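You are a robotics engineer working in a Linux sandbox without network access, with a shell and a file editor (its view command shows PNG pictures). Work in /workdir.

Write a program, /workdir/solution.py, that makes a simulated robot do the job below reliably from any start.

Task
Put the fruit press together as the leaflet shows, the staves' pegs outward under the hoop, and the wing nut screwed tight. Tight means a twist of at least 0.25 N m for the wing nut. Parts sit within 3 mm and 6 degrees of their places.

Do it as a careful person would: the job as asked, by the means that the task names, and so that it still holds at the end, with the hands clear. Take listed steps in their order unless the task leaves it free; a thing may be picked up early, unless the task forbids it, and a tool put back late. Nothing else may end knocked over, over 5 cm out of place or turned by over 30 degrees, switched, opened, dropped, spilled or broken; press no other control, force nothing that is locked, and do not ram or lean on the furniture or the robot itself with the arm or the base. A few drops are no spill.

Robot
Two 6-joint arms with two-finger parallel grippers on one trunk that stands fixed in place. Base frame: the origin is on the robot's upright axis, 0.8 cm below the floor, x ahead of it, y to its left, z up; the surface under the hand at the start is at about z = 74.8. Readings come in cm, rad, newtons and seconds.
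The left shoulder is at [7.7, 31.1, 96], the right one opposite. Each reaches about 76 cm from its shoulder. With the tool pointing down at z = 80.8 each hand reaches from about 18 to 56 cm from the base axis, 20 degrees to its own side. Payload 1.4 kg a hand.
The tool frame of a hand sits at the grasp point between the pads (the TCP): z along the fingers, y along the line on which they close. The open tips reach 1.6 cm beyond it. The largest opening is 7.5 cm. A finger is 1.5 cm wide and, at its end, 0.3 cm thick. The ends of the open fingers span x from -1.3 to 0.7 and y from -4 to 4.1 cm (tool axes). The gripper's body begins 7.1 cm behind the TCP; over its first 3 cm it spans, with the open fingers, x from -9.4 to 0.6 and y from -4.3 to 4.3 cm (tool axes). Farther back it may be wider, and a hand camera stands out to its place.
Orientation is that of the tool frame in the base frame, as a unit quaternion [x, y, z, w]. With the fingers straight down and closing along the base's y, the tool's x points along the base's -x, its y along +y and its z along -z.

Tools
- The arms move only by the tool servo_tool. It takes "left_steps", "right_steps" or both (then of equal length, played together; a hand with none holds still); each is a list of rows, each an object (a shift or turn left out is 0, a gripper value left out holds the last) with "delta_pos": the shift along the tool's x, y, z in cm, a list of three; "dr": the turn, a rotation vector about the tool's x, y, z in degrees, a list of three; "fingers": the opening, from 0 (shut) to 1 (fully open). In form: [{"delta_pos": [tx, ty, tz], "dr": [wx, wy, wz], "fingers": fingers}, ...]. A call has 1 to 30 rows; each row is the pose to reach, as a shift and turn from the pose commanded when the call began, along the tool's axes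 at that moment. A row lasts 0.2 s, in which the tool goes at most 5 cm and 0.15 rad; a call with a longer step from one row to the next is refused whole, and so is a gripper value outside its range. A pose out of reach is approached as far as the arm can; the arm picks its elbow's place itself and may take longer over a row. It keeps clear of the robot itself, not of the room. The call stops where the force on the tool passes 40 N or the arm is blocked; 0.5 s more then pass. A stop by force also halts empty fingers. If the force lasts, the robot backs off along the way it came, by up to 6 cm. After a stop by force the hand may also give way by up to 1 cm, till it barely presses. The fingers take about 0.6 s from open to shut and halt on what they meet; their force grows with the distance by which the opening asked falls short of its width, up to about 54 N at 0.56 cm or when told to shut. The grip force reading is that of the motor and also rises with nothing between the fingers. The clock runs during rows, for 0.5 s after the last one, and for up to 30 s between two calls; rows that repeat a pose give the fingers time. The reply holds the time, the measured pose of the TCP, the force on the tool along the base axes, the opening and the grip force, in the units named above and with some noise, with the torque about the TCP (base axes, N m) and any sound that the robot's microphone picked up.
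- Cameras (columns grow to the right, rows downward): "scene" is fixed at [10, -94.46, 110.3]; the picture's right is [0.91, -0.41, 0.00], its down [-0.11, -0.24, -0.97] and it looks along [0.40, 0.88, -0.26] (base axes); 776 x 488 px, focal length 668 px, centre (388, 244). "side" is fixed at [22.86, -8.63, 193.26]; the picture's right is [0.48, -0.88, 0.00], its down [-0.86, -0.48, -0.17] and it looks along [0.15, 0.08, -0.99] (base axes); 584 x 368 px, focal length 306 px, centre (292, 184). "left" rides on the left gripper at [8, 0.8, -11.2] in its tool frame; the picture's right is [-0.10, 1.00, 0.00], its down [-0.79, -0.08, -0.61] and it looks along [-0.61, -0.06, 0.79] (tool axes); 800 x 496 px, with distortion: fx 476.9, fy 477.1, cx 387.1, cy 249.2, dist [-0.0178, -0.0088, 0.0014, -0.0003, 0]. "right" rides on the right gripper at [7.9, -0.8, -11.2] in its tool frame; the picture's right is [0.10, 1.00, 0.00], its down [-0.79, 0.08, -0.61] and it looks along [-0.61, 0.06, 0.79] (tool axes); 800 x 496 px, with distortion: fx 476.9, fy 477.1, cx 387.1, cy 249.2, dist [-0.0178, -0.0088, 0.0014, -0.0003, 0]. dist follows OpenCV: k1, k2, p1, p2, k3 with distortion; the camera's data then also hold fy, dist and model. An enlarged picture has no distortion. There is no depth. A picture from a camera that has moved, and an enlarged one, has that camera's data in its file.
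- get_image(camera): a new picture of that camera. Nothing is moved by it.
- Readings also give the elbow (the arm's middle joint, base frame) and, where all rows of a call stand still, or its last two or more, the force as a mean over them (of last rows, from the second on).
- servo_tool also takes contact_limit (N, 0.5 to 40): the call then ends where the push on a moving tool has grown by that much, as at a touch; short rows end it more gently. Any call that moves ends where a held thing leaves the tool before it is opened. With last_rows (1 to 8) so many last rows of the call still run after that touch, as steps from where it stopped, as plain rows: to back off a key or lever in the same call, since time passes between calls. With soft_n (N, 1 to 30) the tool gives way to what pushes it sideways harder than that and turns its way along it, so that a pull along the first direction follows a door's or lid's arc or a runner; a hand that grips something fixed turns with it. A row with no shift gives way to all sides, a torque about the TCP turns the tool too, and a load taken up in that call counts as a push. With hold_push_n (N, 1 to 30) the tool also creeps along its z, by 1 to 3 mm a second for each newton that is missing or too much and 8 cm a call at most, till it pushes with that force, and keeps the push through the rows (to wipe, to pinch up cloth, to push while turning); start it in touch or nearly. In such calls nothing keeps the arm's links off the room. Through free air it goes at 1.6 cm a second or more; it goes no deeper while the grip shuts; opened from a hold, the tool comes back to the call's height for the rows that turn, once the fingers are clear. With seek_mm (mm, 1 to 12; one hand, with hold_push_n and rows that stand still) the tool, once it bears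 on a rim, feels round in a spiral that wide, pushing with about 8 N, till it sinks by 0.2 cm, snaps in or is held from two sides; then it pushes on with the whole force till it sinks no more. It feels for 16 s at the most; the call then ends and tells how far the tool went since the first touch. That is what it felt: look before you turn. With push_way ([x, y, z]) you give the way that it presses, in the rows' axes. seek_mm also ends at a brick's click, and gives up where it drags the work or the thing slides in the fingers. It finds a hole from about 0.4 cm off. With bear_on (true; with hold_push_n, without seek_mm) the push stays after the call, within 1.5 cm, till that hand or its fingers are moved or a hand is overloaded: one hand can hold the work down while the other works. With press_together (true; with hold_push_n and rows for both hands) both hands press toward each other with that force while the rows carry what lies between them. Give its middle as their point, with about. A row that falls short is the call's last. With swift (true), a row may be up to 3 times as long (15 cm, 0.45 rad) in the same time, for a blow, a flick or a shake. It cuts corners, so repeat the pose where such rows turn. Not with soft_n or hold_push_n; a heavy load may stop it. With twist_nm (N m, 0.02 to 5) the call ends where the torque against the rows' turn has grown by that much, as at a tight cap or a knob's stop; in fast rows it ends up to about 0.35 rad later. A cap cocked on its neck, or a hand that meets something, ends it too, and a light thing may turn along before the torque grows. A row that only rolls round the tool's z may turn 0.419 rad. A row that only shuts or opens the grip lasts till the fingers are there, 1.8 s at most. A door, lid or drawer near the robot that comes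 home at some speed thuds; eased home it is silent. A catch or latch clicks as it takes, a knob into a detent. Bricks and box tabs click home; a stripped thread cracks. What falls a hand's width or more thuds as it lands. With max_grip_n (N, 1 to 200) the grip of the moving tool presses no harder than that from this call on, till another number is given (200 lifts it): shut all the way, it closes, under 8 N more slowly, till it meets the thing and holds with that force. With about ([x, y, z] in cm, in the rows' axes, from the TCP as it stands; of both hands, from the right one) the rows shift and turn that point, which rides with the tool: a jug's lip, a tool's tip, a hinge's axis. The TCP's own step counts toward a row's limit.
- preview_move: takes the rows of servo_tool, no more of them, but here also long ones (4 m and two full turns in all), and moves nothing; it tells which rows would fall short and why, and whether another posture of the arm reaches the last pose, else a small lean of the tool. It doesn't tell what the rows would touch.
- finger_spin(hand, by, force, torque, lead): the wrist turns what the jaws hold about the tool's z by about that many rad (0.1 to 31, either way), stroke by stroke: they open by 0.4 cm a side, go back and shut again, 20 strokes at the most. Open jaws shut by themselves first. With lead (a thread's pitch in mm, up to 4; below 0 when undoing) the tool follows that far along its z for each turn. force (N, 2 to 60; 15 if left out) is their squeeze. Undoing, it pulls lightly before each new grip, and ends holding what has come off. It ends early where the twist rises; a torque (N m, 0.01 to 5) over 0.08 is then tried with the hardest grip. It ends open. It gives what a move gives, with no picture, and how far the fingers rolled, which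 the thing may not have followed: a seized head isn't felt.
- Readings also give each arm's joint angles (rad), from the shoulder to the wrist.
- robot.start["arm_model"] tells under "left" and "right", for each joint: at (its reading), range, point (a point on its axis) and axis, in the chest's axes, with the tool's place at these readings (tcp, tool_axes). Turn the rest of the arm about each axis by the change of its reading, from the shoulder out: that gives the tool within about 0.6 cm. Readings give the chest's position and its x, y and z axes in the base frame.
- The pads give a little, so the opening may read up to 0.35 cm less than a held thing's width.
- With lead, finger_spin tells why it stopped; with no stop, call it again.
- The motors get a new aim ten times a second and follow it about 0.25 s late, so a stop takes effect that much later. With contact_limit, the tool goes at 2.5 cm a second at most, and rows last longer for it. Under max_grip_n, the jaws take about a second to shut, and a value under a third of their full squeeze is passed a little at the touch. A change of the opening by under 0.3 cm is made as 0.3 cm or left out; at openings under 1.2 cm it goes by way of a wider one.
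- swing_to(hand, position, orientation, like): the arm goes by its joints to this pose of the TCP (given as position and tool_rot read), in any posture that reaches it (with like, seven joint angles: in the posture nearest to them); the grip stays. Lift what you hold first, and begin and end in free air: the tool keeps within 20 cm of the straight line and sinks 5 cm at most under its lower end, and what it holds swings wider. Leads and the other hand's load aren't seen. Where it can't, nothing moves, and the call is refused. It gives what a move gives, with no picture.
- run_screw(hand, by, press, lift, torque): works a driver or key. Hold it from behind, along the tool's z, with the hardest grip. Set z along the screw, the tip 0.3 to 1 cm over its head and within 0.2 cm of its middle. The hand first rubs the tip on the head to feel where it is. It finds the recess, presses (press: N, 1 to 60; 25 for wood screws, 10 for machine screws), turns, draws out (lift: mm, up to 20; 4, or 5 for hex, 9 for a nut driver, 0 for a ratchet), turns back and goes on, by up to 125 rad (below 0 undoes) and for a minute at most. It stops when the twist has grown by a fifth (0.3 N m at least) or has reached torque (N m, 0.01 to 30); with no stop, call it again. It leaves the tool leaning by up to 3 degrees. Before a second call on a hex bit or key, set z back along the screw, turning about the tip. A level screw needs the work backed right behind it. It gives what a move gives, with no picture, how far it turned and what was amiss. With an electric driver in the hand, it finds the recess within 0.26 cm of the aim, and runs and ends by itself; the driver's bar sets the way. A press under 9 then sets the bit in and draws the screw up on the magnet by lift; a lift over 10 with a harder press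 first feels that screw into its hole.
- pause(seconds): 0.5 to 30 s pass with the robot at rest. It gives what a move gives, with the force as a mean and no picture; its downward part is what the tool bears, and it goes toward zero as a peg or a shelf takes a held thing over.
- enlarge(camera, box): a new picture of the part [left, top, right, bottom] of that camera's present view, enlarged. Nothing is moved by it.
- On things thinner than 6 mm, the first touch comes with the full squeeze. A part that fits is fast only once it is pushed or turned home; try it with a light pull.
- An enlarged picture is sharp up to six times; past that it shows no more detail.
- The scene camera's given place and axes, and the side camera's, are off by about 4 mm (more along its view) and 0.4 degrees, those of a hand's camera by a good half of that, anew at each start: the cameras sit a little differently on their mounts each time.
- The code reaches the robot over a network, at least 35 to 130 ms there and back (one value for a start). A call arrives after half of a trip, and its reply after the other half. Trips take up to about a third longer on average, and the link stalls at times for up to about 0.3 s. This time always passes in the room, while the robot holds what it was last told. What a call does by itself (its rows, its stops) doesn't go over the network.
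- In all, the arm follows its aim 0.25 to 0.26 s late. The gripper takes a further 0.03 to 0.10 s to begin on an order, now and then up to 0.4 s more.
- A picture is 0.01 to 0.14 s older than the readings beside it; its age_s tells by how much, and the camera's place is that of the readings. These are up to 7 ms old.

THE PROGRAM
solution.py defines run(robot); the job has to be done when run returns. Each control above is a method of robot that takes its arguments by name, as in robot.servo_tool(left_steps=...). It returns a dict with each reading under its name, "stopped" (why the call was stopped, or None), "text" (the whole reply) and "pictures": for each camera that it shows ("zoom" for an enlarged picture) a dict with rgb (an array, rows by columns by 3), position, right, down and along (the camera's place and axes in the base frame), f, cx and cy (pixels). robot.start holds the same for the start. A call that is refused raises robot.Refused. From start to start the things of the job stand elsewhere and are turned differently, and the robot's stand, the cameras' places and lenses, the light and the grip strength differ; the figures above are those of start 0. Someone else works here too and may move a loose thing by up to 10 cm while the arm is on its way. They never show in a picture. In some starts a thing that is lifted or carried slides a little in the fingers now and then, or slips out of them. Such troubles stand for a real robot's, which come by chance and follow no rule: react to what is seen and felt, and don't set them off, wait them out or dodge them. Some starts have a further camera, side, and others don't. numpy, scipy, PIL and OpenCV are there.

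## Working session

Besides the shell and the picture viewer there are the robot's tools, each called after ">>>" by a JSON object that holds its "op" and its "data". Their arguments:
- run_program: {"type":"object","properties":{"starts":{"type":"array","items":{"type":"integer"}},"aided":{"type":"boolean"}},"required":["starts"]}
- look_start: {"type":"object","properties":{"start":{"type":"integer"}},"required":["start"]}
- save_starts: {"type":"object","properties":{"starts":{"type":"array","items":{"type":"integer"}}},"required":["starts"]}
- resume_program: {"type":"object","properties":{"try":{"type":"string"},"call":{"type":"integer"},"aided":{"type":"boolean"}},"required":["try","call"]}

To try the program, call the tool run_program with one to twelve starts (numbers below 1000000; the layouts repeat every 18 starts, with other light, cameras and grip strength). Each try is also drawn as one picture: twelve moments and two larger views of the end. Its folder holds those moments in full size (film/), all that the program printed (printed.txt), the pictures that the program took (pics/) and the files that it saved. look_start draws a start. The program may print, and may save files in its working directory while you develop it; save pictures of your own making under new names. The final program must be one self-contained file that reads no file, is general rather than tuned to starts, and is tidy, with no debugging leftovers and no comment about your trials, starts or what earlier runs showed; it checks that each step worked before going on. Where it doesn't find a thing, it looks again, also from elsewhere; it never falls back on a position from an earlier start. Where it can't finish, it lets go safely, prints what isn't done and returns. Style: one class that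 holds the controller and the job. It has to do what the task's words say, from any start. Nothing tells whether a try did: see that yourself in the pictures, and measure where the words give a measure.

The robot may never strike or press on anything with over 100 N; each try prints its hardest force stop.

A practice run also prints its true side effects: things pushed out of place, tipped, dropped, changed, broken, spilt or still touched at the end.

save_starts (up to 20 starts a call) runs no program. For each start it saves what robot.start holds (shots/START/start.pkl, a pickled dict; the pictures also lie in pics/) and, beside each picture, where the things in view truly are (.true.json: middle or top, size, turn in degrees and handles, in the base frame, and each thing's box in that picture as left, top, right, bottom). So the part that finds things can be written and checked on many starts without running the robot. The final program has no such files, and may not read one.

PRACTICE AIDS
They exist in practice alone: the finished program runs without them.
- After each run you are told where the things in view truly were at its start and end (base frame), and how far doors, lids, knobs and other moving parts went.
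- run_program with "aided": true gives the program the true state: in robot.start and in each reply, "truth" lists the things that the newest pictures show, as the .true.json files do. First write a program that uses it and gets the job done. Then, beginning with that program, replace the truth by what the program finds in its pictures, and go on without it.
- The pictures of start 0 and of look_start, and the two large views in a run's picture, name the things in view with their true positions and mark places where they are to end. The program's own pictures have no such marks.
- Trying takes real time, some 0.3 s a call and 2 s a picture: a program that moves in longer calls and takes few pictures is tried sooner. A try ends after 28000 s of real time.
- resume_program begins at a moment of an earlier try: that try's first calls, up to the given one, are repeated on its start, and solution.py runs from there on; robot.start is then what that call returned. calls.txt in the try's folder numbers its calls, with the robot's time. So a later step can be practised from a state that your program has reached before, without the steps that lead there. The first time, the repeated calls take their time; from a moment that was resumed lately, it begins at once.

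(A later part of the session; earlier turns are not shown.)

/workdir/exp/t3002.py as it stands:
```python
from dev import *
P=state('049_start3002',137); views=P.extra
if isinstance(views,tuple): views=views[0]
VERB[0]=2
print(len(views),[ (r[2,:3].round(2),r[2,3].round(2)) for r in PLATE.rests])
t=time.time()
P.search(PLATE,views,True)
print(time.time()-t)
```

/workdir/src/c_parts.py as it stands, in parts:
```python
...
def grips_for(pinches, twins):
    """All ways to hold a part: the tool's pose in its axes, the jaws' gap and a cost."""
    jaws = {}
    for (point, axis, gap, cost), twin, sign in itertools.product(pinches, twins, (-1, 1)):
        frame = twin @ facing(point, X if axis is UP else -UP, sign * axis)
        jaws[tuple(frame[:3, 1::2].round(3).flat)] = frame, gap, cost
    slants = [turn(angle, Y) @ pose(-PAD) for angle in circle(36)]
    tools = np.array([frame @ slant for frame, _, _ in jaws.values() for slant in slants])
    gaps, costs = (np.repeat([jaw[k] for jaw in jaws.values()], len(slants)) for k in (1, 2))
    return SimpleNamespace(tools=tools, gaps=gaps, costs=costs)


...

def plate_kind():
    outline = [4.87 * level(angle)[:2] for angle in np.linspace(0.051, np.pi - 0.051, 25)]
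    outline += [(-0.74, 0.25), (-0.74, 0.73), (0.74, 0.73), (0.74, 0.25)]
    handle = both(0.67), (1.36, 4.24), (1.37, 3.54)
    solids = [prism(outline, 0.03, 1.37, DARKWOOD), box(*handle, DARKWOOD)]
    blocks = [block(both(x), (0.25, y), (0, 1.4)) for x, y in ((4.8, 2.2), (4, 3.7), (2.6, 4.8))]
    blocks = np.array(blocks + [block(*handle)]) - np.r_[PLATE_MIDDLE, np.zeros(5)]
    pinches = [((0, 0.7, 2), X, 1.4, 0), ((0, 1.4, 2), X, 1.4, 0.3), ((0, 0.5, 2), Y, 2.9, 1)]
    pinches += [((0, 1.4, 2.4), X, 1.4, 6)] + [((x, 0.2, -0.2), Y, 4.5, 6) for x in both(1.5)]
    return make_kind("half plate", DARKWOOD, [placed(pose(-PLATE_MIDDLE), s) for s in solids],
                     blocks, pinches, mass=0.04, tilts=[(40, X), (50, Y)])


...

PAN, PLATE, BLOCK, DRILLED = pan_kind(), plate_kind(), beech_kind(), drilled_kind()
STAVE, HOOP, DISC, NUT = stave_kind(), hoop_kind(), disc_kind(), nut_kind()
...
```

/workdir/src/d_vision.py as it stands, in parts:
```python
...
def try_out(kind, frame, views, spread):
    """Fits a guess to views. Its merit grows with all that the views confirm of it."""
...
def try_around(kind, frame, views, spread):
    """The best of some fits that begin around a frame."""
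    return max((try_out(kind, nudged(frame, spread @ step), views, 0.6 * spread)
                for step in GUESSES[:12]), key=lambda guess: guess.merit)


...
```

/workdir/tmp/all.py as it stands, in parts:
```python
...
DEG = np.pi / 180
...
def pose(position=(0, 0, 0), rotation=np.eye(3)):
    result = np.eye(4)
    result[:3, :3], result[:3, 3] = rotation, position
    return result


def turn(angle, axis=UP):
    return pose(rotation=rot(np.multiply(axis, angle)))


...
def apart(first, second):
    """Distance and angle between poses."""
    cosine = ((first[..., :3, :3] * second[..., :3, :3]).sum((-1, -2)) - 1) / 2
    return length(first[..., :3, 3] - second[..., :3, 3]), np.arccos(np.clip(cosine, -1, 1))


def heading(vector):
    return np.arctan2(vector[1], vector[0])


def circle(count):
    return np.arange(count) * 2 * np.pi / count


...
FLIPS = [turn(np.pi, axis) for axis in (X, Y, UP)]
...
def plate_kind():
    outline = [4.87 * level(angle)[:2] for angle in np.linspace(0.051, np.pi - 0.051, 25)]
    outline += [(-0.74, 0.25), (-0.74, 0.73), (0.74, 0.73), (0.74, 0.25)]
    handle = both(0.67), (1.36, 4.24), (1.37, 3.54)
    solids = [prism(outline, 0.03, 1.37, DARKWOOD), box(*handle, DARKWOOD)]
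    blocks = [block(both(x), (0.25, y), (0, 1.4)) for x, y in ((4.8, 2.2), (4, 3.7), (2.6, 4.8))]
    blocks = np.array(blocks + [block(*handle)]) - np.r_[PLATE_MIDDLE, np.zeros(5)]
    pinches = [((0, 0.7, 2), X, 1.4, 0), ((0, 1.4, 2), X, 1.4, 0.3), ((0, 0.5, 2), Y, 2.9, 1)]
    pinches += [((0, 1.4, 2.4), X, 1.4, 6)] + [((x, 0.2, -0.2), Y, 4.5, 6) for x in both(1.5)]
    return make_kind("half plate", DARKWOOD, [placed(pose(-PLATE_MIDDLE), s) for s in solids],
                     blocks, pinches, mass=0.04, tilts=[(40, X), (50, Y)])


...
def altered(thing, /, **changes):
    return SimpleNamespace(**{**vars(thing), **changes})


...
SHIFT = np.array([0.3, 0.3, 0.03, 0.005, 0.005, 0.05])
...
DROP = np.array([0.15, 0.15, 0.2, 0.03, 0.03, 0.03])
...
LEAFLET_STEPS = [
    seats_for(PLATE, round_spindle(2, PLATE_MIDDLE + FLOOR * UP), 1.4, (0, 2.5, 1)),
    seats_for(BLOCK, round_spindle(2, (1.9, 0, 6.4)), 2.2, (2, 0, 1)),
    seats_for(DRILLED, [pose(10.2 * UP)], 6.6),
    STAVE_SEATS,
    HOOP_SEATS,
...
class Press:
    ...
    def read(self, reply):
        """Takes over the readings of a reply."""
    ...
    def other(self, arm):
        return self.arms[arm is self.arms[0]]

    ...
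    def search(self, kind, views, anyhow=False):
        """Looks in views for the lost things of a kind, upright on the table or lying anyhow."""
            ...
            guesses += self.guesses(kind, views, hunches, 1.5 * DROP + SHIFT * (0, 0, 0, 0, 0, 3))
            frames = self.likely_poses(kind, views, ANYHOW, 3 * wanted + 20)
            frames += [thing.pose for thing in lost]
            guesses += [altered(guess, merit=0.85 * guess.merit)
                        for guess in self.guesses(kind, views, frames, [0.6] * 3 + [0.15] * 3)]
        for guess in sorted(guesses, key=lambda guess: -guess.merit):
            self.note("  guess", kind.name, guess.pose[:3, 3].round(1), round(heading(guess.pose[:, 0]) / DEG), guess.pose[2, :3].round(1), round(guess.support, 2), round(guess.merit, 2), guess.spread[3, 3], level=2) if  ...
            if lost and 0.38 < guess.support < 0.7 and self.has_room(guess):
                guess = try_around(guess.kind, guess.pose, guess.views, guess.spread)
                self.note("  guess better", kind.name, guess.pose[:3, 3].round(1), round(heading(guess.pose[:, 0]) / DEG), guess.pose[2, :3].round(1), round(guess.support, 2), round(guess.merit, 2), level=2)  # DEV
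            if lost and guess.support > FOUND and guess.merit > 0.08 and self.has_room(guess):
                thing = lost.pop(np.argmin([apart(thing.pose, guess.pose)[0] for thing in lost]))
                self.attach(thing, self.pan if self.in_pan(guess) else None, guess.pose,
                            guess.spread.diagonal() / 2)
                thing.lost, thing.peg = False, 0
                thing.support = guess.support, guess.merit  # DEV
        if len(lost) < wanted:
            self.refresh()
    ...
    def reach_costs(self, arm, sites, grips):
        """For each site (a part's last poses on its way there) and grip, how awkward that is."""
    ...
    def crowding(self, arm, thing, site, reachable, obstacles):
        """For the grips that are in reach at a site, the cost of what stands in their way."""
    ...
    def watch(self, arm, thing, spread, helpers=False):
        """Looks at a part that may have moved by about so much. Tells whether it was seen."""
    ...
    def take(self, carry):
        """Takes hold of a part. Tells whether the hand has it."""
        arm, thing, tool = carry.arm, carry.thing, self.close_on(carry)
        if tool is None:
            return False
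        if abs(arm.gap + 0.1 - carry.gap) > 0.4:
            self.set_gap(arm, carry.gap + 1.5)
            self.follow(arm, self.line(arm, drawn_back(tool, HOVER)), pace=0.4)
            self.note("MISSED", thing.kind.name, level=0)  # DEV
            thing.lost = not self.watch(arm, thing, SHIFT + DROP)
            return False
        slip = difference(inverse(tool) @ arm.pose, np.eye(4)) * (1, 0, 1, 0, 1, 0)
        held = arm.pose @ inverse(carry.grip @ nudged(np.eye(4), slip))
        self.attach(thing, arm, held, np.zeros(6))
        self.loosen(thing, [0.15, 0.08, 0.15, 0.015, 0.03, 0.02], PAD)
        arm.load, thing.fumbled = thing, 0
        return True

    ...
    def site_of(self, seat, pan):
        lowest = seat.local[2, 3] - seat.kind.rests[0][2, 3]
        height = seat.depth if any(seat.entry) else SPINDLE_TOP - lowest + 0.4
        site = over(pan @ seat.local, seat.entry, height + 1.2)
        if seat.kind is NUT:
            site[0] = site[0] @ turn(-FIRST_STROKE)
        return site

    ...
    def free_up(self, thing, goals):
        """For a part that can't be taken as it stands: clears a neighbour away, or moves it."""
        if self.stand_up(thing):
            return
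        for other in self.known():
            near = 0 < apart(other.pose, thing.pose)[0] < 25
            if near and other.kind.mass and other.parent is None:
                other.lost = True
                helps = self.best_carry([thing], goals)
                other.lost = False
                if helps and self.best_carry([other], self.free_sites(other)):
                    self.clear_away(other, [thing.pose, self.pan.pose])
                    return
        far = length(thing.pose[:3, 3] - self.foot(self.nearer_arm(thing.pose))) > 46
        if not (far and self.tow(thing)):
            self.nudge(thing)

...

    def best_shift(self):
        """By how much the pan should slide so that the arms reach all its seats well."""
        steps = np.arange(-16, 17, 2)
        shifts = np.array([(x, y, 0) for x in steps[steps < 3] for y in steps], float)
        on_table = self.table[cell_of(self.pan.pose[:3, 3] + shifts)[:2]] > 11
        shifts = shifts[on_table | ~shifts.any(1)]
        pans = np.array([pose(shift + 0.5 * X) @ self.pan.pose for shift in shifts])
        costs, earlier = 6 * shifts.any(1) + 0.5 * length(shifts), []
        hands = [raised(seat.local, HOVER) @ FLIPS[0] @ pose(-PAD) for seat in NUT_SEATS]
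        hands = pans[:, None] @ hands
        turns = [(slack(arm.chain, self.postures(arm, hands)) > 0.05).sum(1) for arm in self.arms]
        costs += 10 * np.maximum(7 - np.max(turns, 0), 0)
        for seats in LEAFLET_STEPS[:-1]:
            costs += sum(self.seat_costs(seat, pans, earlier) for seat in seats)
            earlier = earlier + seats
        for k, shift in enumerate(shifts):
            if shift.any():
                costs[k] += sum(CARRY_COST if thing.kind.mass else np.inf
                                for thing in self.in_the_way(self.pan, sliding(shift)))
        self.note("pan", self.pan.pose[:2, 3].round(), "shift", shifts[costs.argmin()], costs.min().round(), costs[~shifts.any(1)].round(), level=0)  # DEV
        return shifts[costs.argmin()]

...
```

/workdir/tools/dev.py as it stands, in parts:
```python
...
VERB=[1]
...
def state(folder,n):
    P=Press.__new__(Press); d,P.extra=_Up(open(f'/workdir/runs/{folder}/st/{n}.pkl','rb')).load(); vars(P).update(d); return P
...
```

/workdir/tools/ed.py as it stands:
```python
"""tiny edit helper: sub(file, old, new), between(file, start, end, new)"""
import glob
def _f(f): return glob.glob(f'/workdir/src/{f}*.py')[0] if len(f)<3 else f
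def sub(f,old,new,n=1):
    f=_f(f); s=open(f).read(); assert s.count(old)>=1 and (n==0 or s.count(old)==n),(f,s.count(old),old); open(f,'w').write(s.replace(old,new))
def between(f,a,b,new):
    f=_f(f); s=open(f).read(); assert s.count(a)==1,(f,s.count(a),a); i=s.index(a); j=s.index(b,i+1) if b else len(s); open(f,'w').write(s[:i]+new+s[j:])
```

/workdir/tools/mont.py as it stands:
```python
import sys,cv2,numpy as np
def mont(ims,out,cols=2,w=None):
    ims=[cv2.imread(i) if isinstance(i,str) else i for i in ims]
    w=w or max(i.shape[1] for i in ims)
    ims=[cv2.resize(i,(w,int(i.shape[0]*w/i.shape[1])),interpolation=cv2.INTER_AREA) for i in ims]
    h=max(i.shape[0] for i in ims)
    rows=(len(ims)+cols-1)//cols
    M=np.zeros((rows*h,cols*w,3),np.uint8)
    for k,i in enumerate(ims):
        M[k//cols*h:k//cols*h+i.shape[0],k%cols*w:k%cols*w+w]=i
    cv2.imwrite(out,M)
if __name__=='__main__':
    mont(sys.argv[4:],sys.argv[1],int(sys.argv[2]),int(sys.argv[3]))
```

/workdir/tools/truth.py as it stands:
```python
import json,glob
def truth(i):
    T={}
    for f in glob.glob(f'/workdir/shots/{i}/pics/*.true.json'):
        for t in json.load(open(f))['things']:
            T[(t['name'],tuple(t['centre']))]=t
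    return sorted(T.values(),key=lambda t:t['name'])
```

```bash
cd /workdir; cat > tmp/e.py <<'E'
from ed import *
sub('h','''                guess = try_around(guess.kind, guess.pose, guess.views, guess.spread)
                self.note("  guess better"''','''                rivals = [try_around(guess.kind, guess.pose, guess.views, guess.spread)]
                rivals += [try_out(guess.kind, rivals[0].pose @ flip, guess.views, guess.spread)
                           for flip in FLIPS if anyhow]
                guess = max(rivals, key=lambda rival: rival.merit)
                self.note("  guess better"''')
sub('j','''            thing.lost = not self.watch(arm, thing, SHIFT + DROP)
''','''            thing.lost = thing.fumbled > 1 or not self.watch(arm, thing, SHIFT + DROP)
''')
E
./py tmp/e.py; ./py exp/t3002.py; cat > tmp/e.py <<'E'
from ed import *
sub('c','np.pi - 0.051, 25)','np.pi - 0.051, 24)')
E
./py tmp/e.py; ./py exp/t3002.py; sed -n '1,328p' src/d_vision.py
```

```text
5 [(array([0., 0., 1.]), np.float64(0.92)), (array([ 0.  ,  0.89, -0.46]), np.float64(2.02)), (array([0., 1., 0.]), np.float64(2.05)), (array([ 0.,  0., -1.]), np.float64(2.59)), (array([ 0.46,  0.  , -0.89]), np.float64(2.61)), (array([-0.46,  0.  , -0.89]), np.float64(2.61))]
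  guess half plate [ 42.7 -16.6   2.6] 41 [ 0.  -1.   0.2] 0.61 0.54 0.15
  guess better half plate [ 43.  -17.    2.5] -139 [ 0.  -1.  -0.2] 0.87 1.11
4.749504327774048
5 [(array([0., 0., 1.]), np.float64(0.92)), (array([ 0.  ,  0.89, -0.46]), np.float64(2.02)), (array([0., 1., 0.]), np.float64(2.05)), (array([ 0., -1.,  0.]), np.float64(2.56)), (array([ 0.  , -0.96, -0.27]), np.float64(2.58)), (array([ 0.,  0., -1.]), np.float64(2.59)), (array([-0.46,  0.  , -0.89]), np.float64(2.61)), (array([ 0.46,  0.  , -0.89]), np.float64(2.61))]
  guess half plate [ 43.  -17.    2.5] -139 [ 0.  -1.  -0.2] 0.87 1.18 0.02
4.032280206680298
# ---------------------------------------------------------------- pictures

# Per material: brightness, redness and blueness against the table's (logarithms), and their spread.
LOOKS = np.array([
    [[-0.20, 0.01, -0.01], [0.55, 0.05, 0.06]],
    [[-0.60, 1.18, 0.08], [0.55, 0.28, 0.08]],
    [[0.35, 0.26, 0.10], [0.55, 0.07, 0.08]],
    [[-0.70, 0.80, 0.11], [0.60, 0.40, 0.11]],
    [[-0.30, 0.18, 0.06], [0.70, 0.08, 0.08]],
    [[-0.85, 0.38, 0.02], [0.50, 0.20, 0.22]],
    [[-0.05, 0.54, -0.26], [0.60, 0.09, 0.11]],
    [[0.40, 0.41, -0.15], [0.65, 0.07, 0.08]],
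    [[-0.35, 0.62, 0.02], [0.60, 0.12, 0.07]],
    [[-0.60, 0.25, 0.17], [0.55, 0.06, 0.08]],
    [[0.70, 0.28, 0.12], [0.60, 0.07, 0.08]],
    [[-0.45, 0.95, 0.08], [0.60, 0.45, 0.10]]], np.float32)
TONE_AXES = np.array([[1 / 3, 1, 0], [1 / 3, -1, -1], [1 / 3, 0, 1]], np.float32)
GREEN = np.array([0, -1, -0.7])
GUESSES = np.vstack([np.zeros(6), np.random.default_rng(0).normal(size=(700, 6))])


def tones(colours):
    colours = colours.astype(np.float32)
    return (np.log(colours + 14) - 0.3 * np.log(280 - colours)) @ TONE_AXES


def likeness(tone, stuff):
    """How well tones, taken against the table's, suit a material, from 0 to 1."""
    odd = (tone - LOOKS[stuff, 0]) / LOOKS[stuff, 1]
    return np.square(np.square(8 / (8 + np.einsum("...i,...i", odd, odd))))


def greenest(image):
    """The tone of what is greenest in a picture."""
    tone = tones(image[::4, ::4]).reshape(-1, 3)
    return np.median(tone[tone @ GREEN >= np.percentile(tone @ GREEN, 94)], axis=0)


def table_tone(image, green):
    """The tone of the table top, which is about so green; None where too little of it shows."""
    tone = tones(image[::4, ::4]).reshape(-1, 3)
    chosen = ((tone - green) @ GREEN > -0.14) & (np.abs(tone - green)[:, 1] < 0.14)
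    return np.median(tone[chosen], axis=0) if chosen.mean() > 0.04 else None


def camera_pose(picture):
    axes = np.array([picture[key] for key in ("right", "down", "along")], float).T
    return pose(picture["position"], Rotation.from_matrix(axes).as_matrix())


def make_view(picture):
    """A picture, a little smoothed and without distortion."""
    image = np.ascontiguousarray(picture["rgb"])
    f, centre = picture["f"], np.array([picture["cx"], picture["cy"]]) - 0.5
    if picture.get("dist") is not None:
        lens = np.array([[f, 0, centre[0]], [0, picture.get("fy", f), centre[1]], [0, 0, 1]])
        ideal = np.array([[f, 0, centre[0]], [0, f, centre[1]], [0, 0, 1]])
        maps = cv2.initUndistortRectifyMap(lens, np.array(picture["dist"], float), None, ideal,
                                           image.shape[1::-1], cv2.CV_32FC1)
        image = cv2.remap(image, *maps, cv2.INTER_CUBIC, borderMode=cv2.BORDER_REPLICATE)
    return SimpleNamespace(image=cv2.GaussianBlur(image, (0, 0), 0.7), f=f, centre=centre,
                           size=np.array(image.shape[1::-1]))


def altered(thing, /, **changes):
    return SimpleNamespace(**{**vars(thing), **changes})


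def project(view, points):
    """Pixels and depths of points."""
    local = (points - view.pose[:3, 3]) @ view.pose[:3, :3]
    return view.centre + view.f * local[..., :2] / np.maximum(local[..., 2:], 0.1), local[..., 2]


def inside(view, pixels, margin=0):
    return ((pixels >= margin) & (pixels <= view.size - 1 - margin)).all(-1)


def pick_pixels(image, pixels):
    columns = np.clip(np.rint(pixels[..., 0]), 0, image.shape[1] - 1).astype(int)
    rows = np.clip(np.rint(pixels[..., 1]), 0, image.shape[0] - 1).astype(int)
    return image[rows, columns]


def cropped(view, thing):
    """The part of a view, and of its drawing, around a thing."""
    pixels = project(view, apply(thing.pose, thing.kind.outline))[0]
    low = np.clip(pixels.min(0) - 30, 0, view.size - 10).astype(int)
    high = np.clip(pixels.max(0) + 30, low + 10, view.size).astype(int)
    window, drawing = np.s_[low[1]:high[1], low[0]:high[0]], view.drawing
    return altered(view, image=view.image[window], centre=view.centre - low, size=high - low,
                   drawing=altered(drawing, nearness=drawing.nearness[window],
                                   face_at=drawing.face_at[window]))


def blank(view):
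    return SimpleNamespace(nearness=np.full(view.size[::-1], 1e-3, np.float32),
                           face_at=np.zeros(view.size[::-1], np.int16),
                           owners=[0], stuffs=[TABLE], normals=[UP])


def render(view, things, under):
    """Adds things to a drawing, which has each pixel's nearness (1 / depth) and face."""
    nearness, face_at = under.nearness.copy(), under.face_at.copy()
    columns, rows = ((np.arange(n) - c).astype(np.float32) for n, c in zip(view.size, view.centre))
    owners, stuffs, normals = [under.owners], [under.stuffs], [under.normals]
    first = len(under.owners)
    for thing in things:
        shape = thing.kind.shape
        pixels, depths = project(view, apply(thing.pose, shape.corners))
        if depths.max() < 1 or (pixels.max(0) < 0).any() or (pixels.min(0) > view.size).any():
            continue
        frame = inverse(view.pose) @ thing.pose
        outward = shape.normals @ frame[:3, :3].T
        offsets = (outward * apply(frame, shape.anchors)).sum(1)
        for k in np.flatnonzero(offsets < -1e-3):
            outline, depth = pixels[shape.faces[k]], depths[shape.faces[k]].tolist()
            left, top = np.maximum(outline.min(0), 0).astype(int)
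            right, bottom = np.minimum(outline.max(0) + 2, view.size).astype(int)
            if left >= right or top >= bottom or min(depth) < 2:
                continue
            mask = np.zeros((bottom - top, right - left), np.uint8)
            cv2.fillPoly(mask, [np.rint((outline - (left, top)) * 16).astype(np.int32)], 1, shift=4)
            a, b, c = (outward[k] / offsets[k] / (view.f, view.f, 1)).tolist()
            plane = np.clip(a * columns[left:right] + c + b * rows[top:bottom, None],
                            1 / max(depth), 1 / min(depth))
            window = np.s_[top:bottom, left:right]
            front = mask.view(bool) & (plane > nearness[window])
            np.copyto(nearness[window], plane, where=front)
            face_at[window][front] = first + k
        owners.append([id(thing)] * len(shape.faces))
        stuffs.append(shape.stuffs)
        normals.append(shape.normals @ thing.pose[:3, :3].T)
        first += len(shape.faces)
    return SimpleNamespace(nearness=nearness, face_at=face_at, owners=np.concatenate(owners),
                           stuffs=np.concatenate(stuffs), normals=np.concatenate(normals))


def visible_edges(view, drawing, thing):
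    """The edge points of a thing that should show, with the materials on either side."""
    shape = thing.kind.shape
    eye = apply(inverse(thing.pose), view.pose[:3, 3])
    front = np.einsum("nij,nj->ni", shape.sides, eye - shape.points) > 0
    sharp = (shape.sides[:, 0] * shape.sides[:, 1]).sum(1) < 0.6
    chosen = np.flatnonzero((front[:, 0] != front[:, 1]) | (sharp & front.all(1)))
    points = shape.points[chosen]
    pixels, depths = project(view, apply(thing.pose, points))
    run = project(view, apply(thing.pose, points + 0.01 * shape.ways[chosen]))[0] - pixels
    across = unit(run[:, ::-1] * (1, -1))
    keep = inside(view, pixels, 4) & (depths > 2) & (length(run) * depths / view.f > 0.002)
    beside = pixels[:, None] + np.array([-1.6, 1.6, -4, 4])[:, None] * across[:, None]
    faces = pick_pixels(drawing.face_at, beside)
    gaps = 1 / pick_pixels(drawing.nearness, beside) - depths[:, None]
    own = drawing.owners[faces] == id(thing)
    keep &= (gaps[:, :2].max(1) > -0.05 - 2 * depths / view.f) & own[:, :2].any(1)
    keep &= ~(~own & (gaps < -0.6)).any(1)
    stuffs, normals = drawing.stuffs[faces[:, :2]], drawing.normals[faces[:, :2]]
    keep &= (stuffs[:, 0] != stuffs[:, 1]) | ((normals[:, 0] * normals[:, 1]).sum(1) < 0.85)
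    return SimpleNamespace(points=points[keep], across=across[keep], stuffs=stuffs[keep],
                           index=chosen[keep],  # DEV
                           own=own[keep, :2], share=keep.sum() / max(len(keep), 1))


def find_steps(view, edges, pixels, reach):
    """Across each edge point, within reach pixels: where the colour steps, and how aptly."""
    offsets = np.arange(-reach - 3, reach + 4)
    line = pixels[:, None] + offsets[:, None] * edges.across[:, None]
    along = (edges.across[:, ::-1] * (1, -1))[:, None]
    values = sum(cv2.remap(view.image, (line + k * along).astype(np.float32), None,
                           cv2.INTER_LINEAR, borderMode=cv2.BORDER_REPLICATE) / np.float32(3)
                 for k in (-1.5, 0, 1.5))
    tone, slope = tones(values) - view.table, length(values[:, 2:] - values[:, :-2])
    before, here, after = slope[:, 1:-3], slope[:, 2:-2], slope[:, 3:-1]
    contrast = here / (length(values[:, 3:-3]) + 40)
    vague = 0.1 + 0.4 * np.clip(np.abs(tone[..., 0] + 0.05) / 0.6 - 1.1, 0, 1)
    suits = [np.maximum(likeness(tone[:, window], edges.stuffs[:, [side]]) ** 0.6,
                        vague[:, window] + 0.17 * ~edges.own[:, [side]])
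             for side, window in enumerate((np.s_[1:-5], np.s_[5:-1]))]
    worth = contrast ** 2 / (contrast ** 2 + 0.08 ** 2) * np.minimum(suits[0] * suits[1] * 2, 1)
    shift = 0.5 * (after - before) / np.maximum(2 * here - before - after, 1e-3)
    return offsets[3:-3] + np.clip(shift, -0.5, 0.5), worth * ((here >= before) & (here > after))


def fit_edges(view, frame, edges, doubt):
    """Fits the edges of a thing at frame, whose place against the camera has covariance doubt.

    Gives the step that the thing should take, what the picture alone says of it (an information
    matrix and vector), and the share of the edges that were found.
    """
    points = apply(frame, edges.points)
    pixels, depths = project(view, points)
    inward = -((pixels - view.centre) * edges.across).sum(1)
    push = (np.c_[view.f * edges.across, inward] / depths[:, None]) @ view.pose[:3, :3].T
    slopes = np.c_[push, np.cross(points - frame[:3, 3], push)]
    grain = max(1.0, 0.035 * view.f / depths.mean())
    unsure = np.percentile(np.sqrt(((slopes @ doubt) * slopes).sum(1)), 90)
    reach = int(min(2.5 * unsure + 3 * grain + 1, 60))
    places, worth = find_steps(view, edges, pixels, reach)
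    root, trust, step = np.linalg.cholesky(doubt), inverse(doubt), np.zeros(6)
    some, scale = np.arange(0, len(points), len(points) // 200 + 1), 1.2
    while scale * unsure > 1.5 * grain:
        blur = max(grain, scale * unsure / 4)
        field = ndimage.gaussian_filter1d(worth[some], blur, axis=1, mode="constant") * 2.5 * blur
        field = np.pad(field / (field + 0.5), ((0, 0), (1, 1)))
        tries = step + scale * GUESSES @ root.T
        cells = np.clip(tries @ slopes[some].T + reach + 1.5, 0, 2 * reach + 2).astype(int)
        merit = field[np.arange(len(some)), cells].mean(1)
        merit = merit - 0.003 * ((tries @ trust) * tries).sum(1)
        step, scale = tries[merit.argmax()], scale * 0.6
    for blur in np.array([2, 1.5, 1.2, 1, 1]) * grain:
        belief = worth * np.exp(-0.5 * ((places - (slopes @ step)[:, None]) / blur) ** 2)
        found = 1.25 * belief.max(1) / (belief.max(1) + 0.25)
        weighted = slopes.T * found / blur ** 2 / max(3, found.sum() / 80)
        information = weighted @ slopes
        pull = weighted @ places[np.arange(len(points)), belief.argmax(1)]
        step = np.linalg.solve(information + trust, pull)
    plain = np.where(edges.stuffs[:, 0] == edges.stuffs[:, 1], 0.25, 1)
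    peg = (found - 0.4) @ (edges.own & (edges.stuffs == PEG)).any(1) / 20
    return SimpleNamespace(step=step, information=information, pull=pull, peg=peg,
                           found=found, miss=places[np.arange(len(points)), belief.argmax(1)], slopes=slopes,  # DEV
                           support=np.average(found, weights=plain),
                           weight=edges.share * plain.mean())


def in_sight(view, points):
    """The pixels of points, and which of them nothing in the view's drawing hides."""
    pixels, depths = project(view, points)
    shown = inside(view, pixels) & (depths > 3)
    shown[shown] = pick_pixels(view.drawing.nearness, pixels[shown]) * depths[shown] < 1
    return pixels, shown


def evidence(view, stuff):
    """At half size: how much a view speaks for a material, not the table or what is drawn."""
    tone = tones(view.image[::2, ::2]) - view.table
    drawn = view.drawing.stuffs[view.drawing.face_at[::2, ::2]]
    suits, known = likeness(tone, stuff), np.maximum(likeness(tone, TABLE), likeness(tone, drawn))
    return (suits - known) / (suits + known + 0.05)


# ---------------------------------------------------------------- searching

CELL = 0.6
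CORNER, CELLS = np.array([12, -72, 0.3]), np.array([132, 240, 26])
SPOTS = CORNER + CELL * np.moveaxis(np.indices((*CELLS[:2], 1)), 0, -1)[:, :, 0]
ANYHOW = [pose((0, 0, np.nan), matrix) for matrix in Rotation.random(1200, 0).as_matrix()]


def cell_of(points):
    cells = np.clip(np.rint((points - CORNER) / CELL), 0, CELLS - 1).astype(np.int32)
    return tuple(np.moveaxis(cells, -1, 0))


def table_top(views):
    """For each column of cells, how far it is inside the table's edges."""
    green = np.zeros(CELLS[:2], bool)
    for view in views:
        pixels, shown = in_sight(view, SPOTS)
        tone = tones(pick_pixels(view.image, pixels)) - view.table
        green |= shown & (likeness(tone, TABLE) > 0.4)
    patches = ndimage.label(ndimage.binary_opening(green, iterations=6))[0]
    areas = np.bincount(patches.ravel(), patches.ravel() > 0)
    outline = cv2.convexHull(np.argwhere(areas[patches.T] > 0.05 * areas.max()))
    top = cv2.fillConvexPoly(np.zeros(green.shape, np.uint8), outline, 1)
    return CELL * (ndimage.distance_transform_edt(top) - ndimage.distance_transform_edt(1 - top))


def volume_of(stuff, views, region, top):
    """How much the views speak for a material in each cell over a region, up to a height."""
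    points = CORNER + CELL * np.argwhere(region[..., None] & (np.arange(CELLS[2]) * CELL < top + 1))
    votes, counts = np.zeros((2, len(points)))
    for view in views:
        pixels, shown = in_sight(view, points)
        if not shown.any():
            continue
        slop = 0.15 * view.f / np.median(length(points[shown][::20] - view.pose[:3, 3]))
        picture = cv2.dilate(evidence(view, stuff), None, iterations=int(slop + 0.5))
        vote = pick_pixels(picture, pixels[shown] / 2)
        votes[shown] += np.minimum(vote, 2 * vote)
        counts += shown
        open_ = votes > -4.5
        points, votes, counts = points[open_], votes[open_], counts[open_]
    volume = np.full(CELLS, -1, np.float32)
    volume[cell_of(points)] = np.maximum(votes / (counts + 0.5), -1)
    return volume


def guesses_for(kind, volume, stances, count):
    """The poses at which a kind suits a volume best. A stance at height nan may be at any."""
    some = spread_out(kind.outline, kind.size / 3.5 if kind.mass else 2)
    outline, outward, found = kind.outline[some], kind.outward[some], []
    good = np.argwhere(volume > max(volume.max() - 0.8, -0.5))
    good = CORNER + CELL * good[np.argsort(-volume[tuple(good.T)])]
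    for stance in stances:
        inner, outer = ((outline + k * outward) @ stance[:3, :3].T for k in (-0.3, 1.4))
        seeds = good - inner[np.abs(inner[:, 2] - 1).argmin()]
        if np.isnan(stance[2, 3]):
            seeds = seeds[:600:2]
        else:
            seeds = seeds[np.abs(seeds[:, 2] - stance[2, 3]) <= CELL / 2][:3000]
            seeds[:, 2] = stance[2, 3]
            inner, outer = (points[np.abs(points[:, 2] + stance[2, 3] - 7) < 8]
                            for points in (inner, outer))
        scores = volume[cell_of(seeds[:, None] + inner[:8])].mean(1)
        seeds = seeds[np.argsort(-scores)[:60 + len(seeds) // 3]]
        scores = volume[cell_of(seeds[:, None] + inner)].mean(1)
        scores -= 0.6 * volume[cell_of(seeds[:, None] + outer)].mean(1)
        for _ in range(min(count, len(seeds))):
            found.append((scores.max(), pose(seeds[scores.argmax()], stance[:3, :3])))
            scores[length(seeds - seeds[scores.argmax()]) < 1.5] = -9
    guesses = []
    for score, frame in sorted(found, key=lambda pair: -pair[0]):
        if score < 0.1 or len(guesses) == count:
            break
        distance, angle = apart(np.reshape(guesses, (-1, 1, 4, 4)), frame @ kind.twins)
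        if (distance[:, 0] < 2).sum() < 3 and not ((distance < 2) & (angle < 0.6)).any():
            guesses.append(frame)
    return guesses


def best_views(thing, views, count):
    """The views that show most of a thing."""
    def worth(view):
        share = in_sight(view, apply(thing.pose, thing.kind.outline))[1].mean()
        return (share - 0.15) * min(view.f / apart(view.pose, thing.pose)[0], 12)
    return [view for view in sorted(views, key=worth)[:-count - 1:-1] if worth(view) > 0]
```

```bash
cd /workdir; cat > tmp/e.py <<'E'
from ed import *
sub('k','''    def best_shift(self):
''','''    def hemmed_in(self, seat, pan):
        """Tells whether no hand gets to a seat between the spindle and the robot's trunk."""
        site, obstacles = self.site_of(seat, pan), [altered(self.pan, pose=pan), self.trunk]
        for arm in self.arms:
            reachable = self.reach_costs(arm, site[None], seat.kind.grips)[0] < 5
            if np.isfinite(self.crowding(arm, seat, site, reachable, obstacles)[reachable]).any():
                return False
        return True

    def best_shift(self):
''')
sub('k','steps[steps < 3]','steps[steps < 5]')
sub('k','''        self.note("pan", self.pan.pose[:2, 3].round(), "shift"''','''        for k in np.argsort(costs)[:25]:
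            nearer = pose(-(1 + shifts[k].any()) * X) @ pans[k]
            costs[k] += 25 * any(self.hemmed_in(seat, nearer) for seat in LEAFLET_STEPS[0])
        self.note("pan", self.pan.pose[:2, 3].round(), "shift"''')
sub('k','''            near = 0 < apart(other.pose, thing.pose)[0] < 25
            if near and other.kind.mass and other.parent is None:
''','''            near = apart(other.pose, np.array([thing.pose, self.pan.pose]))[0].min() < 25
            if near and other is not thing and other.kind.mass and other.parent is None:
''')
E
./py tmp/e.py; cat > exp/t9c.py <<'E'
from dev import *
for n in (85,122):
    P=state('049_start9',n); t=time.time(); P.best_shift(); print(time.time()-t)
E
./py exp/t9c.py; cat virt_all; ls exp tools tmp/*.pkl | tr '\n' ' '
```

```text
pan [49. -7.] shift [-14.  -2.   0.] 46.0 [206.]
4.755801677703857
pan [ 36. -10.] shift [ 4. -4.  0.] 46.0 [57.]
3.6485536098480225
#!/bin/bash
F=($(ls /workdir/tmp/fd_*.pkl | sed 's/.*fd_//; s/.pkl//')); n=$((${#F[@]}/2))
./py exp/t_virt.py ${F[@]:0:$n} > tmp/o1.txt 2>&1 & ./py exp/t_virt.py ${F[@]:$n} > tmp/o2.txt 2>&1; wait; cat tmp/o1.txt tmp/o2.txt | cut -c1-420
tmp/fd_018_start19.pkl tmp/fd_018_start24.pkl tmp/fd_019_start10.pkl tmp/fd_019_start4.pkl tmp/fd_022_start36.pkl tmp/fd_022_start38.pkl tmp/fd_022_start39.pkl tmp/fd_022_start41.pkl tmp/fd_022_start44.pkl tmp/fd_022_start45.pkl tmp/fd_022_start47.pkl tmp/fd_022_start49.pkl tmp/fd_022_start50.pkl tmp/fd_022_start51.pkl tmp/fd_022_start52.pkl tmp/fd_022_start53.pkl tmp/pool.pkl tmp/screen.pkl tmp/startpics.pkl tmp/sv_018_start19.pkl tmp/sv_018_start24.pkl tmp/sv_019_start10.pkl tmp/sv_019_start4.pkl tmp/sv_022_start36.pkl tmp/sv_022_start38.pkl tmp/sv_022_start39.pkl tmp/sv_022_start41.pkl tmp/sv_022_start44.pkl tmp/sv_022_start45.pkl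 tmp/sv_022_start47.pkl tmp/sv_022_start49.pkl tmp/sv_022_start50.pkl tmp/sv_022_start51.pkl tmp/sv_022_start52.pkl tmp/sv_022_start53.pkl tmp/sv_025_start84.pkl tmp/tones.pkl tmp/x.pkl  exp: base.py bodies.pkl cams.pkl collect_tones.py e1.py e2.py e3.py e4.py e5.py fit_arm.py fit_grip.py fit_parts.py fit_tones.py params.json r1.py r2.py r3.py shapes0.py t3002.py t9.py t9b.py t9c.py t_detect.py t_kp.py t_r2.py t_rests.py t_screen.py t_surv.py t_virt.py x1.py x2.py x3.py x4.py x5.py x6.py x_survey.py  tools: __pycache__ dev.py devfun.py devtail.py ed.py lib.py lines.py lint.py mont.py truth.py virt.py 
```

```bash
cd /workdir; cat > exp/t_shift.py <<'E'
from dev import *
import re
VERB[0]=-1
fs=sorted(glob.glob('runs/04*/log.txt')+glob.glob('runs/03[5-9]*/log.txt'))[int(sys.argv[1])::2]
for f in fs:
    folder=f.split('/')[1]; txt=open(f).read()
    m=re.search(r'CHECKPOINT after draw_pan_near (\d+)',txt)
    if not m: continue
    try:
        P=state(folder,m.group(1))
        h=[[int(P.hemmed_in(s,pose(dx*X)@P.pan.pose)) for dx in (-3,-2,-1,-.5,0,1)] for s in LEAFLET_STEPS[0]]
        print(folder,P.pan.pose[:2,3].round(1),round(heading(P.pan.pose[:,0])/DEG),h,P.best_shift(),len(re.findall(r'\] drag ',txt)),flush=True)
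    except Exception as e: print(folder,'ERR',e)
E
./py exp/t_shift.py 0 > tmp/o1.txt 2>&1 & ./py exp/t_shift.py 1 > tmp/o2.txt 2>&1; wait; cat tmp/o1.txt tmp/o2.txt | sort; cat tools/virt.py exp/t_virt.py virt_rand
```

```text
036_start105 [39.6 -3.1] -140 [[0, 0, 0, 0, 0, 0], [0, 0, 0, 0, 0, 0]] [0. 0. 0.] 1
036_start106 [ 39.7 -12.7] -113 [[0, 0, 0, 0, 0, 0], [0, 0, 0, 0, 0, 0]] [0. 0. 0.] 1
036_start109 [ 44.2 -12.1] -125 [[0, 0, 0, 0, 0, 0], [0, 0, 0, 0, 0, 0]] [0. 0. 0.] 1
036_start121 [37.4  3.6] -83 [[0, 0, 0, 0, 0, 0], [0, 0, 0, 0, 0, 0]] [0. 0. 0.] 1
037_start108 [37.  -3.1] 1 [[0, 0, 0, 0, 0, 0], [0, 0, 0, 0, 0, 0]] [0. 0. 0.] 1
037_start110 [39.7 -9.2] -92 [[0, 0, 0, 0, 0, 0], [1, 0, 0, 0, 0, 0]] [0. 0. 0.] 1
037_start118 [33.9 -4. ] -177 [[0, 0, 0, 0, 0, 0], [0, 0, 0, 0, 0, 0]] [0. 0. 0.] 0
037_start97 [ 36.9 -14.4] -6 [[0, 0, 0, 0, 0, 0], [0, 0, 0, 0, 0, 0]] [0. 0. 0.] 1
039_start102 [37.8 -7.7] -2 [[0, 0, 0, 0, 0, 0], [0, 0, 0, 0, 0, 0]] [0. 0. 0.] 0
039_start108 [ 40.9 -11.8] -11 [[0, 0, 0, 0, 0, 0], [0, 0, 0, 0, 0, 0]] [0. 0. 0.] 2
039_start114 [33.5  0.4] -15 [[0, 0, 0, 0, 0, 0], [0, 0, 0, 0, 0, 0]] [0. 0. 0.] 1
039_start97 [39.3 -8.2] -4 [[0, 0, 0, 0, 0, 0], [0, 0, 0, 0, 0, 0]] [0. 0. 0.] 1
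043_start217 [ 43.  -14.5] -131 [[0, 0, 0, 0, 0, 0], [0, 0, 0, 0, 0, 0]] [0. 0. 0.] 2
043_start218 [ 35.4 -14.9] -93 [[0, 0, 0, 0, 0, 0], [0, 0, 1, 0, 0, 1]] [0. 0. 0.] 1
043_start219 [39.  10.9] -58 [[0, 0, 0, 0, 0, 0], [0, 0, 0, 0, 0, 0]] [0. 0. 0.] 1
043_start220 [36.6 -5.2] 92 [[0, 0, 0, 0, 0, 0], [0, 0, 0, 0, 0, 0]] [0. 0. 0.] 1
043_start222 [32.   2.5] -5 [[0, 0, 0, 0, 0, 0], [0, 0, 0, 0, 0, 0]] [0. 0. 0.] 1
043_start223 [39.2 -6.7] 6 [[0, 0, 0, 0, 0, 0], [0, 0, 0, 0, 0, 0]] [0. 0. 0.] 1
043_start224 [33.9 -4.9] -100 [[0, 0, 0, 0, 0, 0], [0, 0, 0, 0, 0, 0]] [0. 0. 0.] 2
043_start225 [37.6 -8. ] -98 [[0, 0, 0, 0, 0, 0], [1, 1, 1, 1, 0, 0]] [ 2. -4.  0.] 1
044_start226 [33.8 -3.8] -177 [[0, 0, 0, 0, 0, 0], [0, 0, 0, 0, 0, 0]] [0. 0. 0.] 0
044_start228 [38.4 -8.2] -2 [[0, 0, 0, 0, 0, 0], [0, 0, 0, 0, 0, 0]] [0. 0. 0.] 0
044_start229 [37.1  3.7] -73 [[0, 0, 0, 0, 0, 0], [0, 0, 0, 0, 0, 0]] [0. 0. 0.] 1
044_start230 [34.4  0.7] 101 [[0, 0, 0, 0, 0, 0], [0, 0, 0, 0, 0, 0]] [0. 0. 0.] 1
044_start231 [39.3 -2.8] -140 [[0, 0, 0, 0, 0, 0], [0, 0, 0, 0, 0, 0]] [0. 0. 0.] 1
044_start232 [37.5 -6.3] -94 [[0, 0, 0, 0, 0, 0], [1, 1, 1, 1, 0, 0]] [ 2. -2.  0.] 1
044_start233 [40.1 16.6] -66 [[0, 0, 0, 0, 0, 0], [0, 0, 0, 0, 0, 0]] [0. 0. 0.] 1
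049_start1 [ 43.7 -14.7] -127 [[0, 0, 0, 0, 0, 0], [0, 0, 0, 0, 0, 0]] [0. 0. 0.] 2
049_start17 [42.7 16.8] -75 [[0, 0, 0, 0, 0, 0], [0, 0, 0, 0, 0, 0]] [0. 0. 0.] 1
049_start227 [ 40.5 -15. ] -15 [[0, 0, 0, 0, 0, 0], [0, 0, 0, 0, 0, 0]] [0. 0. 0.] 1
049_start3002 [35.2  0.4] 80 [[0, 0, 0, 0, 0, 0], [0, 0, 0, 0, 0, 0]] [0. 0. 0.] 1
049_start400 [36.6 -9.1] 78 [[0, 0, 0, 0, 0, 0], [0, 0, 0, 0, 0, 0]] [0. 0. 0.] 1
049_start406 [33.9 -3.9] -177 [[0, 0, 0, 0, 0, 0], [0, 0, 0, 0, 0, 0]] [0. 0. 0.] 0
049_start416 [39.5 -9.4] -94 [[0, 0, 0, 0, 0, 0], [1, 0, 0, 0, 0, 0]] [0. 0. 0.] 1
049_start9 [ 35.8 -10. ] -100 [[0, 0, 0, 0, 0, 0], [1, 1, 1, 1, 1, 1]] [ 4. -4.  0.] 1
"""a kinematic stand-in for the robot"""
from dev import *
def virtual(P):
    e=SPOTS[0,P.table[cell_of(P.middle)[0]]>-1,1]; P.space=P.middle+FIRST_SPACE; P.space[0,1:]=min(P.space[0,1],*e),-.4; P.space[1,1]=max(P.space[1,1],*e); P.moves=0; P.out=[]
    for a in P.arms: a.kind.blocks=HAND_BLOCKS
    for t in P.things: t.peg=1; t.unseen=0; t.leeway=.72; t.mended=0
    def follow(arm,path,gap=None,**k):
        if gap is not None: arm.gap=gap
        path=np.vstack([arm.joints,path]); fine=along(path,np.linspace(0,len(path)-1,max(30,len(path))))
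        s=slack(arm.chain,fine).min()
        if s<0.0: P.out.append('SLACK%.2f(%s)'%(s,sys._getframe(1).f_code.co_name+'<'+sys._getframe(2).f_code.co_name))
        o=P.other(arm); sp=P.space; P.space=sp+[[-99],[99]]; c=P.clearance(arm,fine,arm.gap,[o]+o.links).min(); P.space=sp
        if c<1.5: P.note('CLOSE',c,arm.name,P.tools(arm,path[-1])[:3,3].round(),path[-1].round(1),o.pose[:3,3].round(),o.joints.round(1),level=0)
        if c<1.5: P.out.append('OTHER%.1f(%s)'%(c,sys._getframe(1).f_code.co_name+'<'+sys._getframe(2).f_code.co_name))
        arm.joints=arm.command=path[-1]; P.refresh(); P.moves+=1; return True
    P.follow=follow
    take=P.take
    def _take(c):
        P.carry=c; r=take(c); P.out.append('%s%s%s'%(c.arm.name[0].upper(),c.thing.kind.name[:2],'%d'%c.cost if r else '!FAIL')); return r
    P.take=_take
    def set_gap(arm,gap,*a,**k): arm.gap=P.carry.gap-.1 if gap==0 else gap; return True
    P.set_gap=set_gap; P.relax=lambda a:None; P.watch=lambda *a,**k:True
    route=P.route
    def _route(arm,goal):
        r=route(arm,goal)
        if r is None: o=P.other(arm); P.note('NOROUTE',arm.name,P.room(arm,np.array([arm.joints,goal])),P.tools(arm,goal)[:3,3].round(),goal.round(1),o.pose[:3,3].round(),o.joints.round(1),level=0); P.out.append('NOROUTE(%s)'%sys._getframe(2).f_code.co_name)
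        return r
    P.route=_route
    release=P.release
    def _release(c,parent):
        P.bring(c.arm,raised(c.thing.pose,.33)[None]); release(c,parent)
    P.release=_release
    def drag(c,place):
        P.bring(c.arm,pose(place,P.pan.pose[:3,:3])[None]); P.attach(P.pan,None,P.pan.pose,SHIFT); c.arm.load=None; c.arm.gap=4
        P.follow(c.arm, P.line(c.arm, raised(c.arm.pose, HOVER))); P.out.append('pan@%d,%d'%tuple(place[:2]))
    P.drag=drag
    def again(t): t.lost=False; P.out.append('NUDGED')
    P.find_again=again
    return P
def fixed(f):
    P,views=found(f); L=int(f.split('start')[1])
    if L!=49:
        for t,s in zip(P.of_kind(STAVE),[t for t in true_things(P,L) if t.kind is STAVE]): t.local=s.pose; t.lost=False
    P.refresh(); return virtual(P)
def job(P):
    P.draw_pan_near()
    P.build_up()
    nut=P.of_kind(NUT)[0]
    for _ in range(5):
        c=P.deliver([nut],[P.site_of(s,P.pan.pose) for s in NUT_SEATS])
        if c: break
    P.insert(c,NUT_SEATS[c.goal]); P.bring(c.arm,P.on_spindle(nut,[.4,.8])); P.release(c,P.pan)
    for _ in range(3):
        c=P.next_stroke(nut); P.take(c); P.out[-1]+='/%.1f'%c.angle; P.bring(c.arm,P.on_spindle(nut,np.linspace(0,c.angle,14),-.33)); P.release(c,P.pan)

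def pool():
    f='/workdir/tmp/pool.pkl'
    if not os.path.exists(f):
        D={}
        for p in sorted(glob.glob('/workdir/tmp/fd_*.pkl')):
            P=fixed(p.split('fd_')[1][:-4]); o=origin(P)
            for t in P.known():
                gap=min(distance_to(u.kind.blocks,apply(inverse(u.pose)@t.pose,t.kind.outline)).min() for u in P.known() if u is not t)
                D.setdefault(t.kind.name,[]).append((*(t.pose[:2,3]-o),gap,P.table[cell_of(t.pose[:3,3])[:2]]))
        pickle.dump(D,open(f,'wb'))
    return pickle.load(open(f,'rb'))
def origin(P): return np.array([SPOTS[P.table[:,cell_of(P.middle)[1]]>0,0,0].min(),P.pan.pose[1,3]])
def scrambled(seed):
    F=sorted(glob.glob('/workdir/tmp/fd_*.pkl')); P=fixed(F[seed%len(F)].split('fd_')[1][:-4]); D=pool(); r=np.random.default_rng(seed); o=origin(P)
    parts=[t for t in P.things if t.kind.mass]
    for t in parts: t.lost=True
    P.pan.local=P.pan.local@turn(r.choice([0,1,2,3])*np.pi/2+r.uniform(-.3,.3)); P.refresh()
    for t in parts:
        for k in range(3000):
            d=D[t.kind.name]; xy=o+d[r.integers(len(d))][:2]+r.uniform(-3,3,2)*(1+k/500)
            t.local=pose((*xy,0))@turn(r.uniform(0,7))@t.kind.rests[0]; P.locate(t)
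            gap=min(distance_to(u.kind.blocks,apply(inverse(u.pose)@t.pose,t.kind.outline)).min() for u in P.known())
            if gap>np.percentile([x[2] for x in d],10) and P.table[cell_of(t.pose[:3,3])[:2]]>max(2,min(x[3] for x in d)) and xy[0]>21 and length(t.pose[:3,3]-P.foot(P.nearer_arm(t.pose)))<69: break
        t.lost=False
    return P
from virt import *
import traceback
VERB[0]=int(os.environ.get('V',-1))
for f in sys.argv[1:]:
    P=scrambled(int(f)) if f.isdigit() else fixed(f); t=time.time(); p0=P.pan.pose[:2,3].round()
    try: job(P)
    except Stuck as e: P.out.append('STUCK '+str(e))
    except Exception: traceback.print_exc()
    print('S'+f if f.isdigit() else 'L%d'%(int(f.split('start')[1])%18),p0,'%ds'%(time.time()-t),' '.join(P.out),flush=True)
#!/bin/bash
./py exp/t_virt.py $(seq $1 2 $2) > tmp/o1.txt 2>&1 & ./py exp/t_virt.py $(seq $(($1+1)) 2 $2) > tmp/o2.txt 2>&1; wait
cat tmp/o1.txt tmp/o2.txt | python3 -c "
import sys,re,itertools
for l in sys.stdin:
    w=l.split(); n=sum(bool(re.fullmatch(r'[LR][a-z]{2}-?\d+(/.*)?',x)) for x in w)
    o=[x if x!='NUDGED' else 'N'+next((y[1:3] for y in w[i:] if re.match('[LR][a-z]{2}',y)),'') for i,x in enumerate(w) if not re.fullmatch(r'[LR][a-z]{2}-?\d+(/.*)?',x)]
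    print(n,' '.join(k+('*%d'%c if (c:=len(list(g)))>1 else '') for k,g in itertools.groupby(o))[:230], l[l.index('STUCK'):].strip() if 'STUCK' in l else '')
"
```

```bash
cd /workdir; cat > exp/t_hem.py <<'E'
from dev import *
P=state('049_start9',122)
for n in (36,72):
    import dev
    src=open('/workdir/src/c_parts.py').read().replace('circle(36)]\n    tools','circle(%d)]\n    tools'%n)
    ns=dict(vars(dev)); exec(src[:src.index('PAN, PLATE, BLOCK, DRILLED =')],ns); PLATE.grips=ns['plate_kind']().grips
    print(n,len(PLATE.grips.gaps))
    for x in range(44,31,-2):
        print(x,'  '.join(''.join('#' if P.hemmed_in(LEAFLET_STEPS[0][1],pose((x,y,0))@turn(h*DEG)) else '.' for y in range(4,-21,-2)) for h in (-60,-75,-90,-100,-110,-125)),flush=True)
E
time ./py exp/t_hem.py
```

```text
36 432
44 .............  .............  .............  .............  .............  .............
42 .............  .............  .............  .............  .............  .............
40 .............  .............  .............  .............  .............  .............
38 .............  .............  .............  .............  .............  .............
36 .............  ..........###  ########....#  .....########  ..........###  .............
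34 .........####  ..........###  ########....#  .....########  ...........##  .............
32 .........####  ..........###  ######......#  ......#######  .........####  .............
72 864
44 .............  .............  .............  .............  .............  .............
42 .............  .............  .............  .............  .............  .............
40 .............  .............  .............  .............  .............  .............
38 .............  .............  .............  .............  .............  .............
36 .............  ..........###  #######......  ......#######  ...........##  .............
34 .........####  ..........###  ######......#  ......#######  ...........##  .............
32 .........####  ..........###  ######......#  ......#######  ..........###  .............
real	0m50.895s
user	0m49.561s
sys	0m1.255s
```

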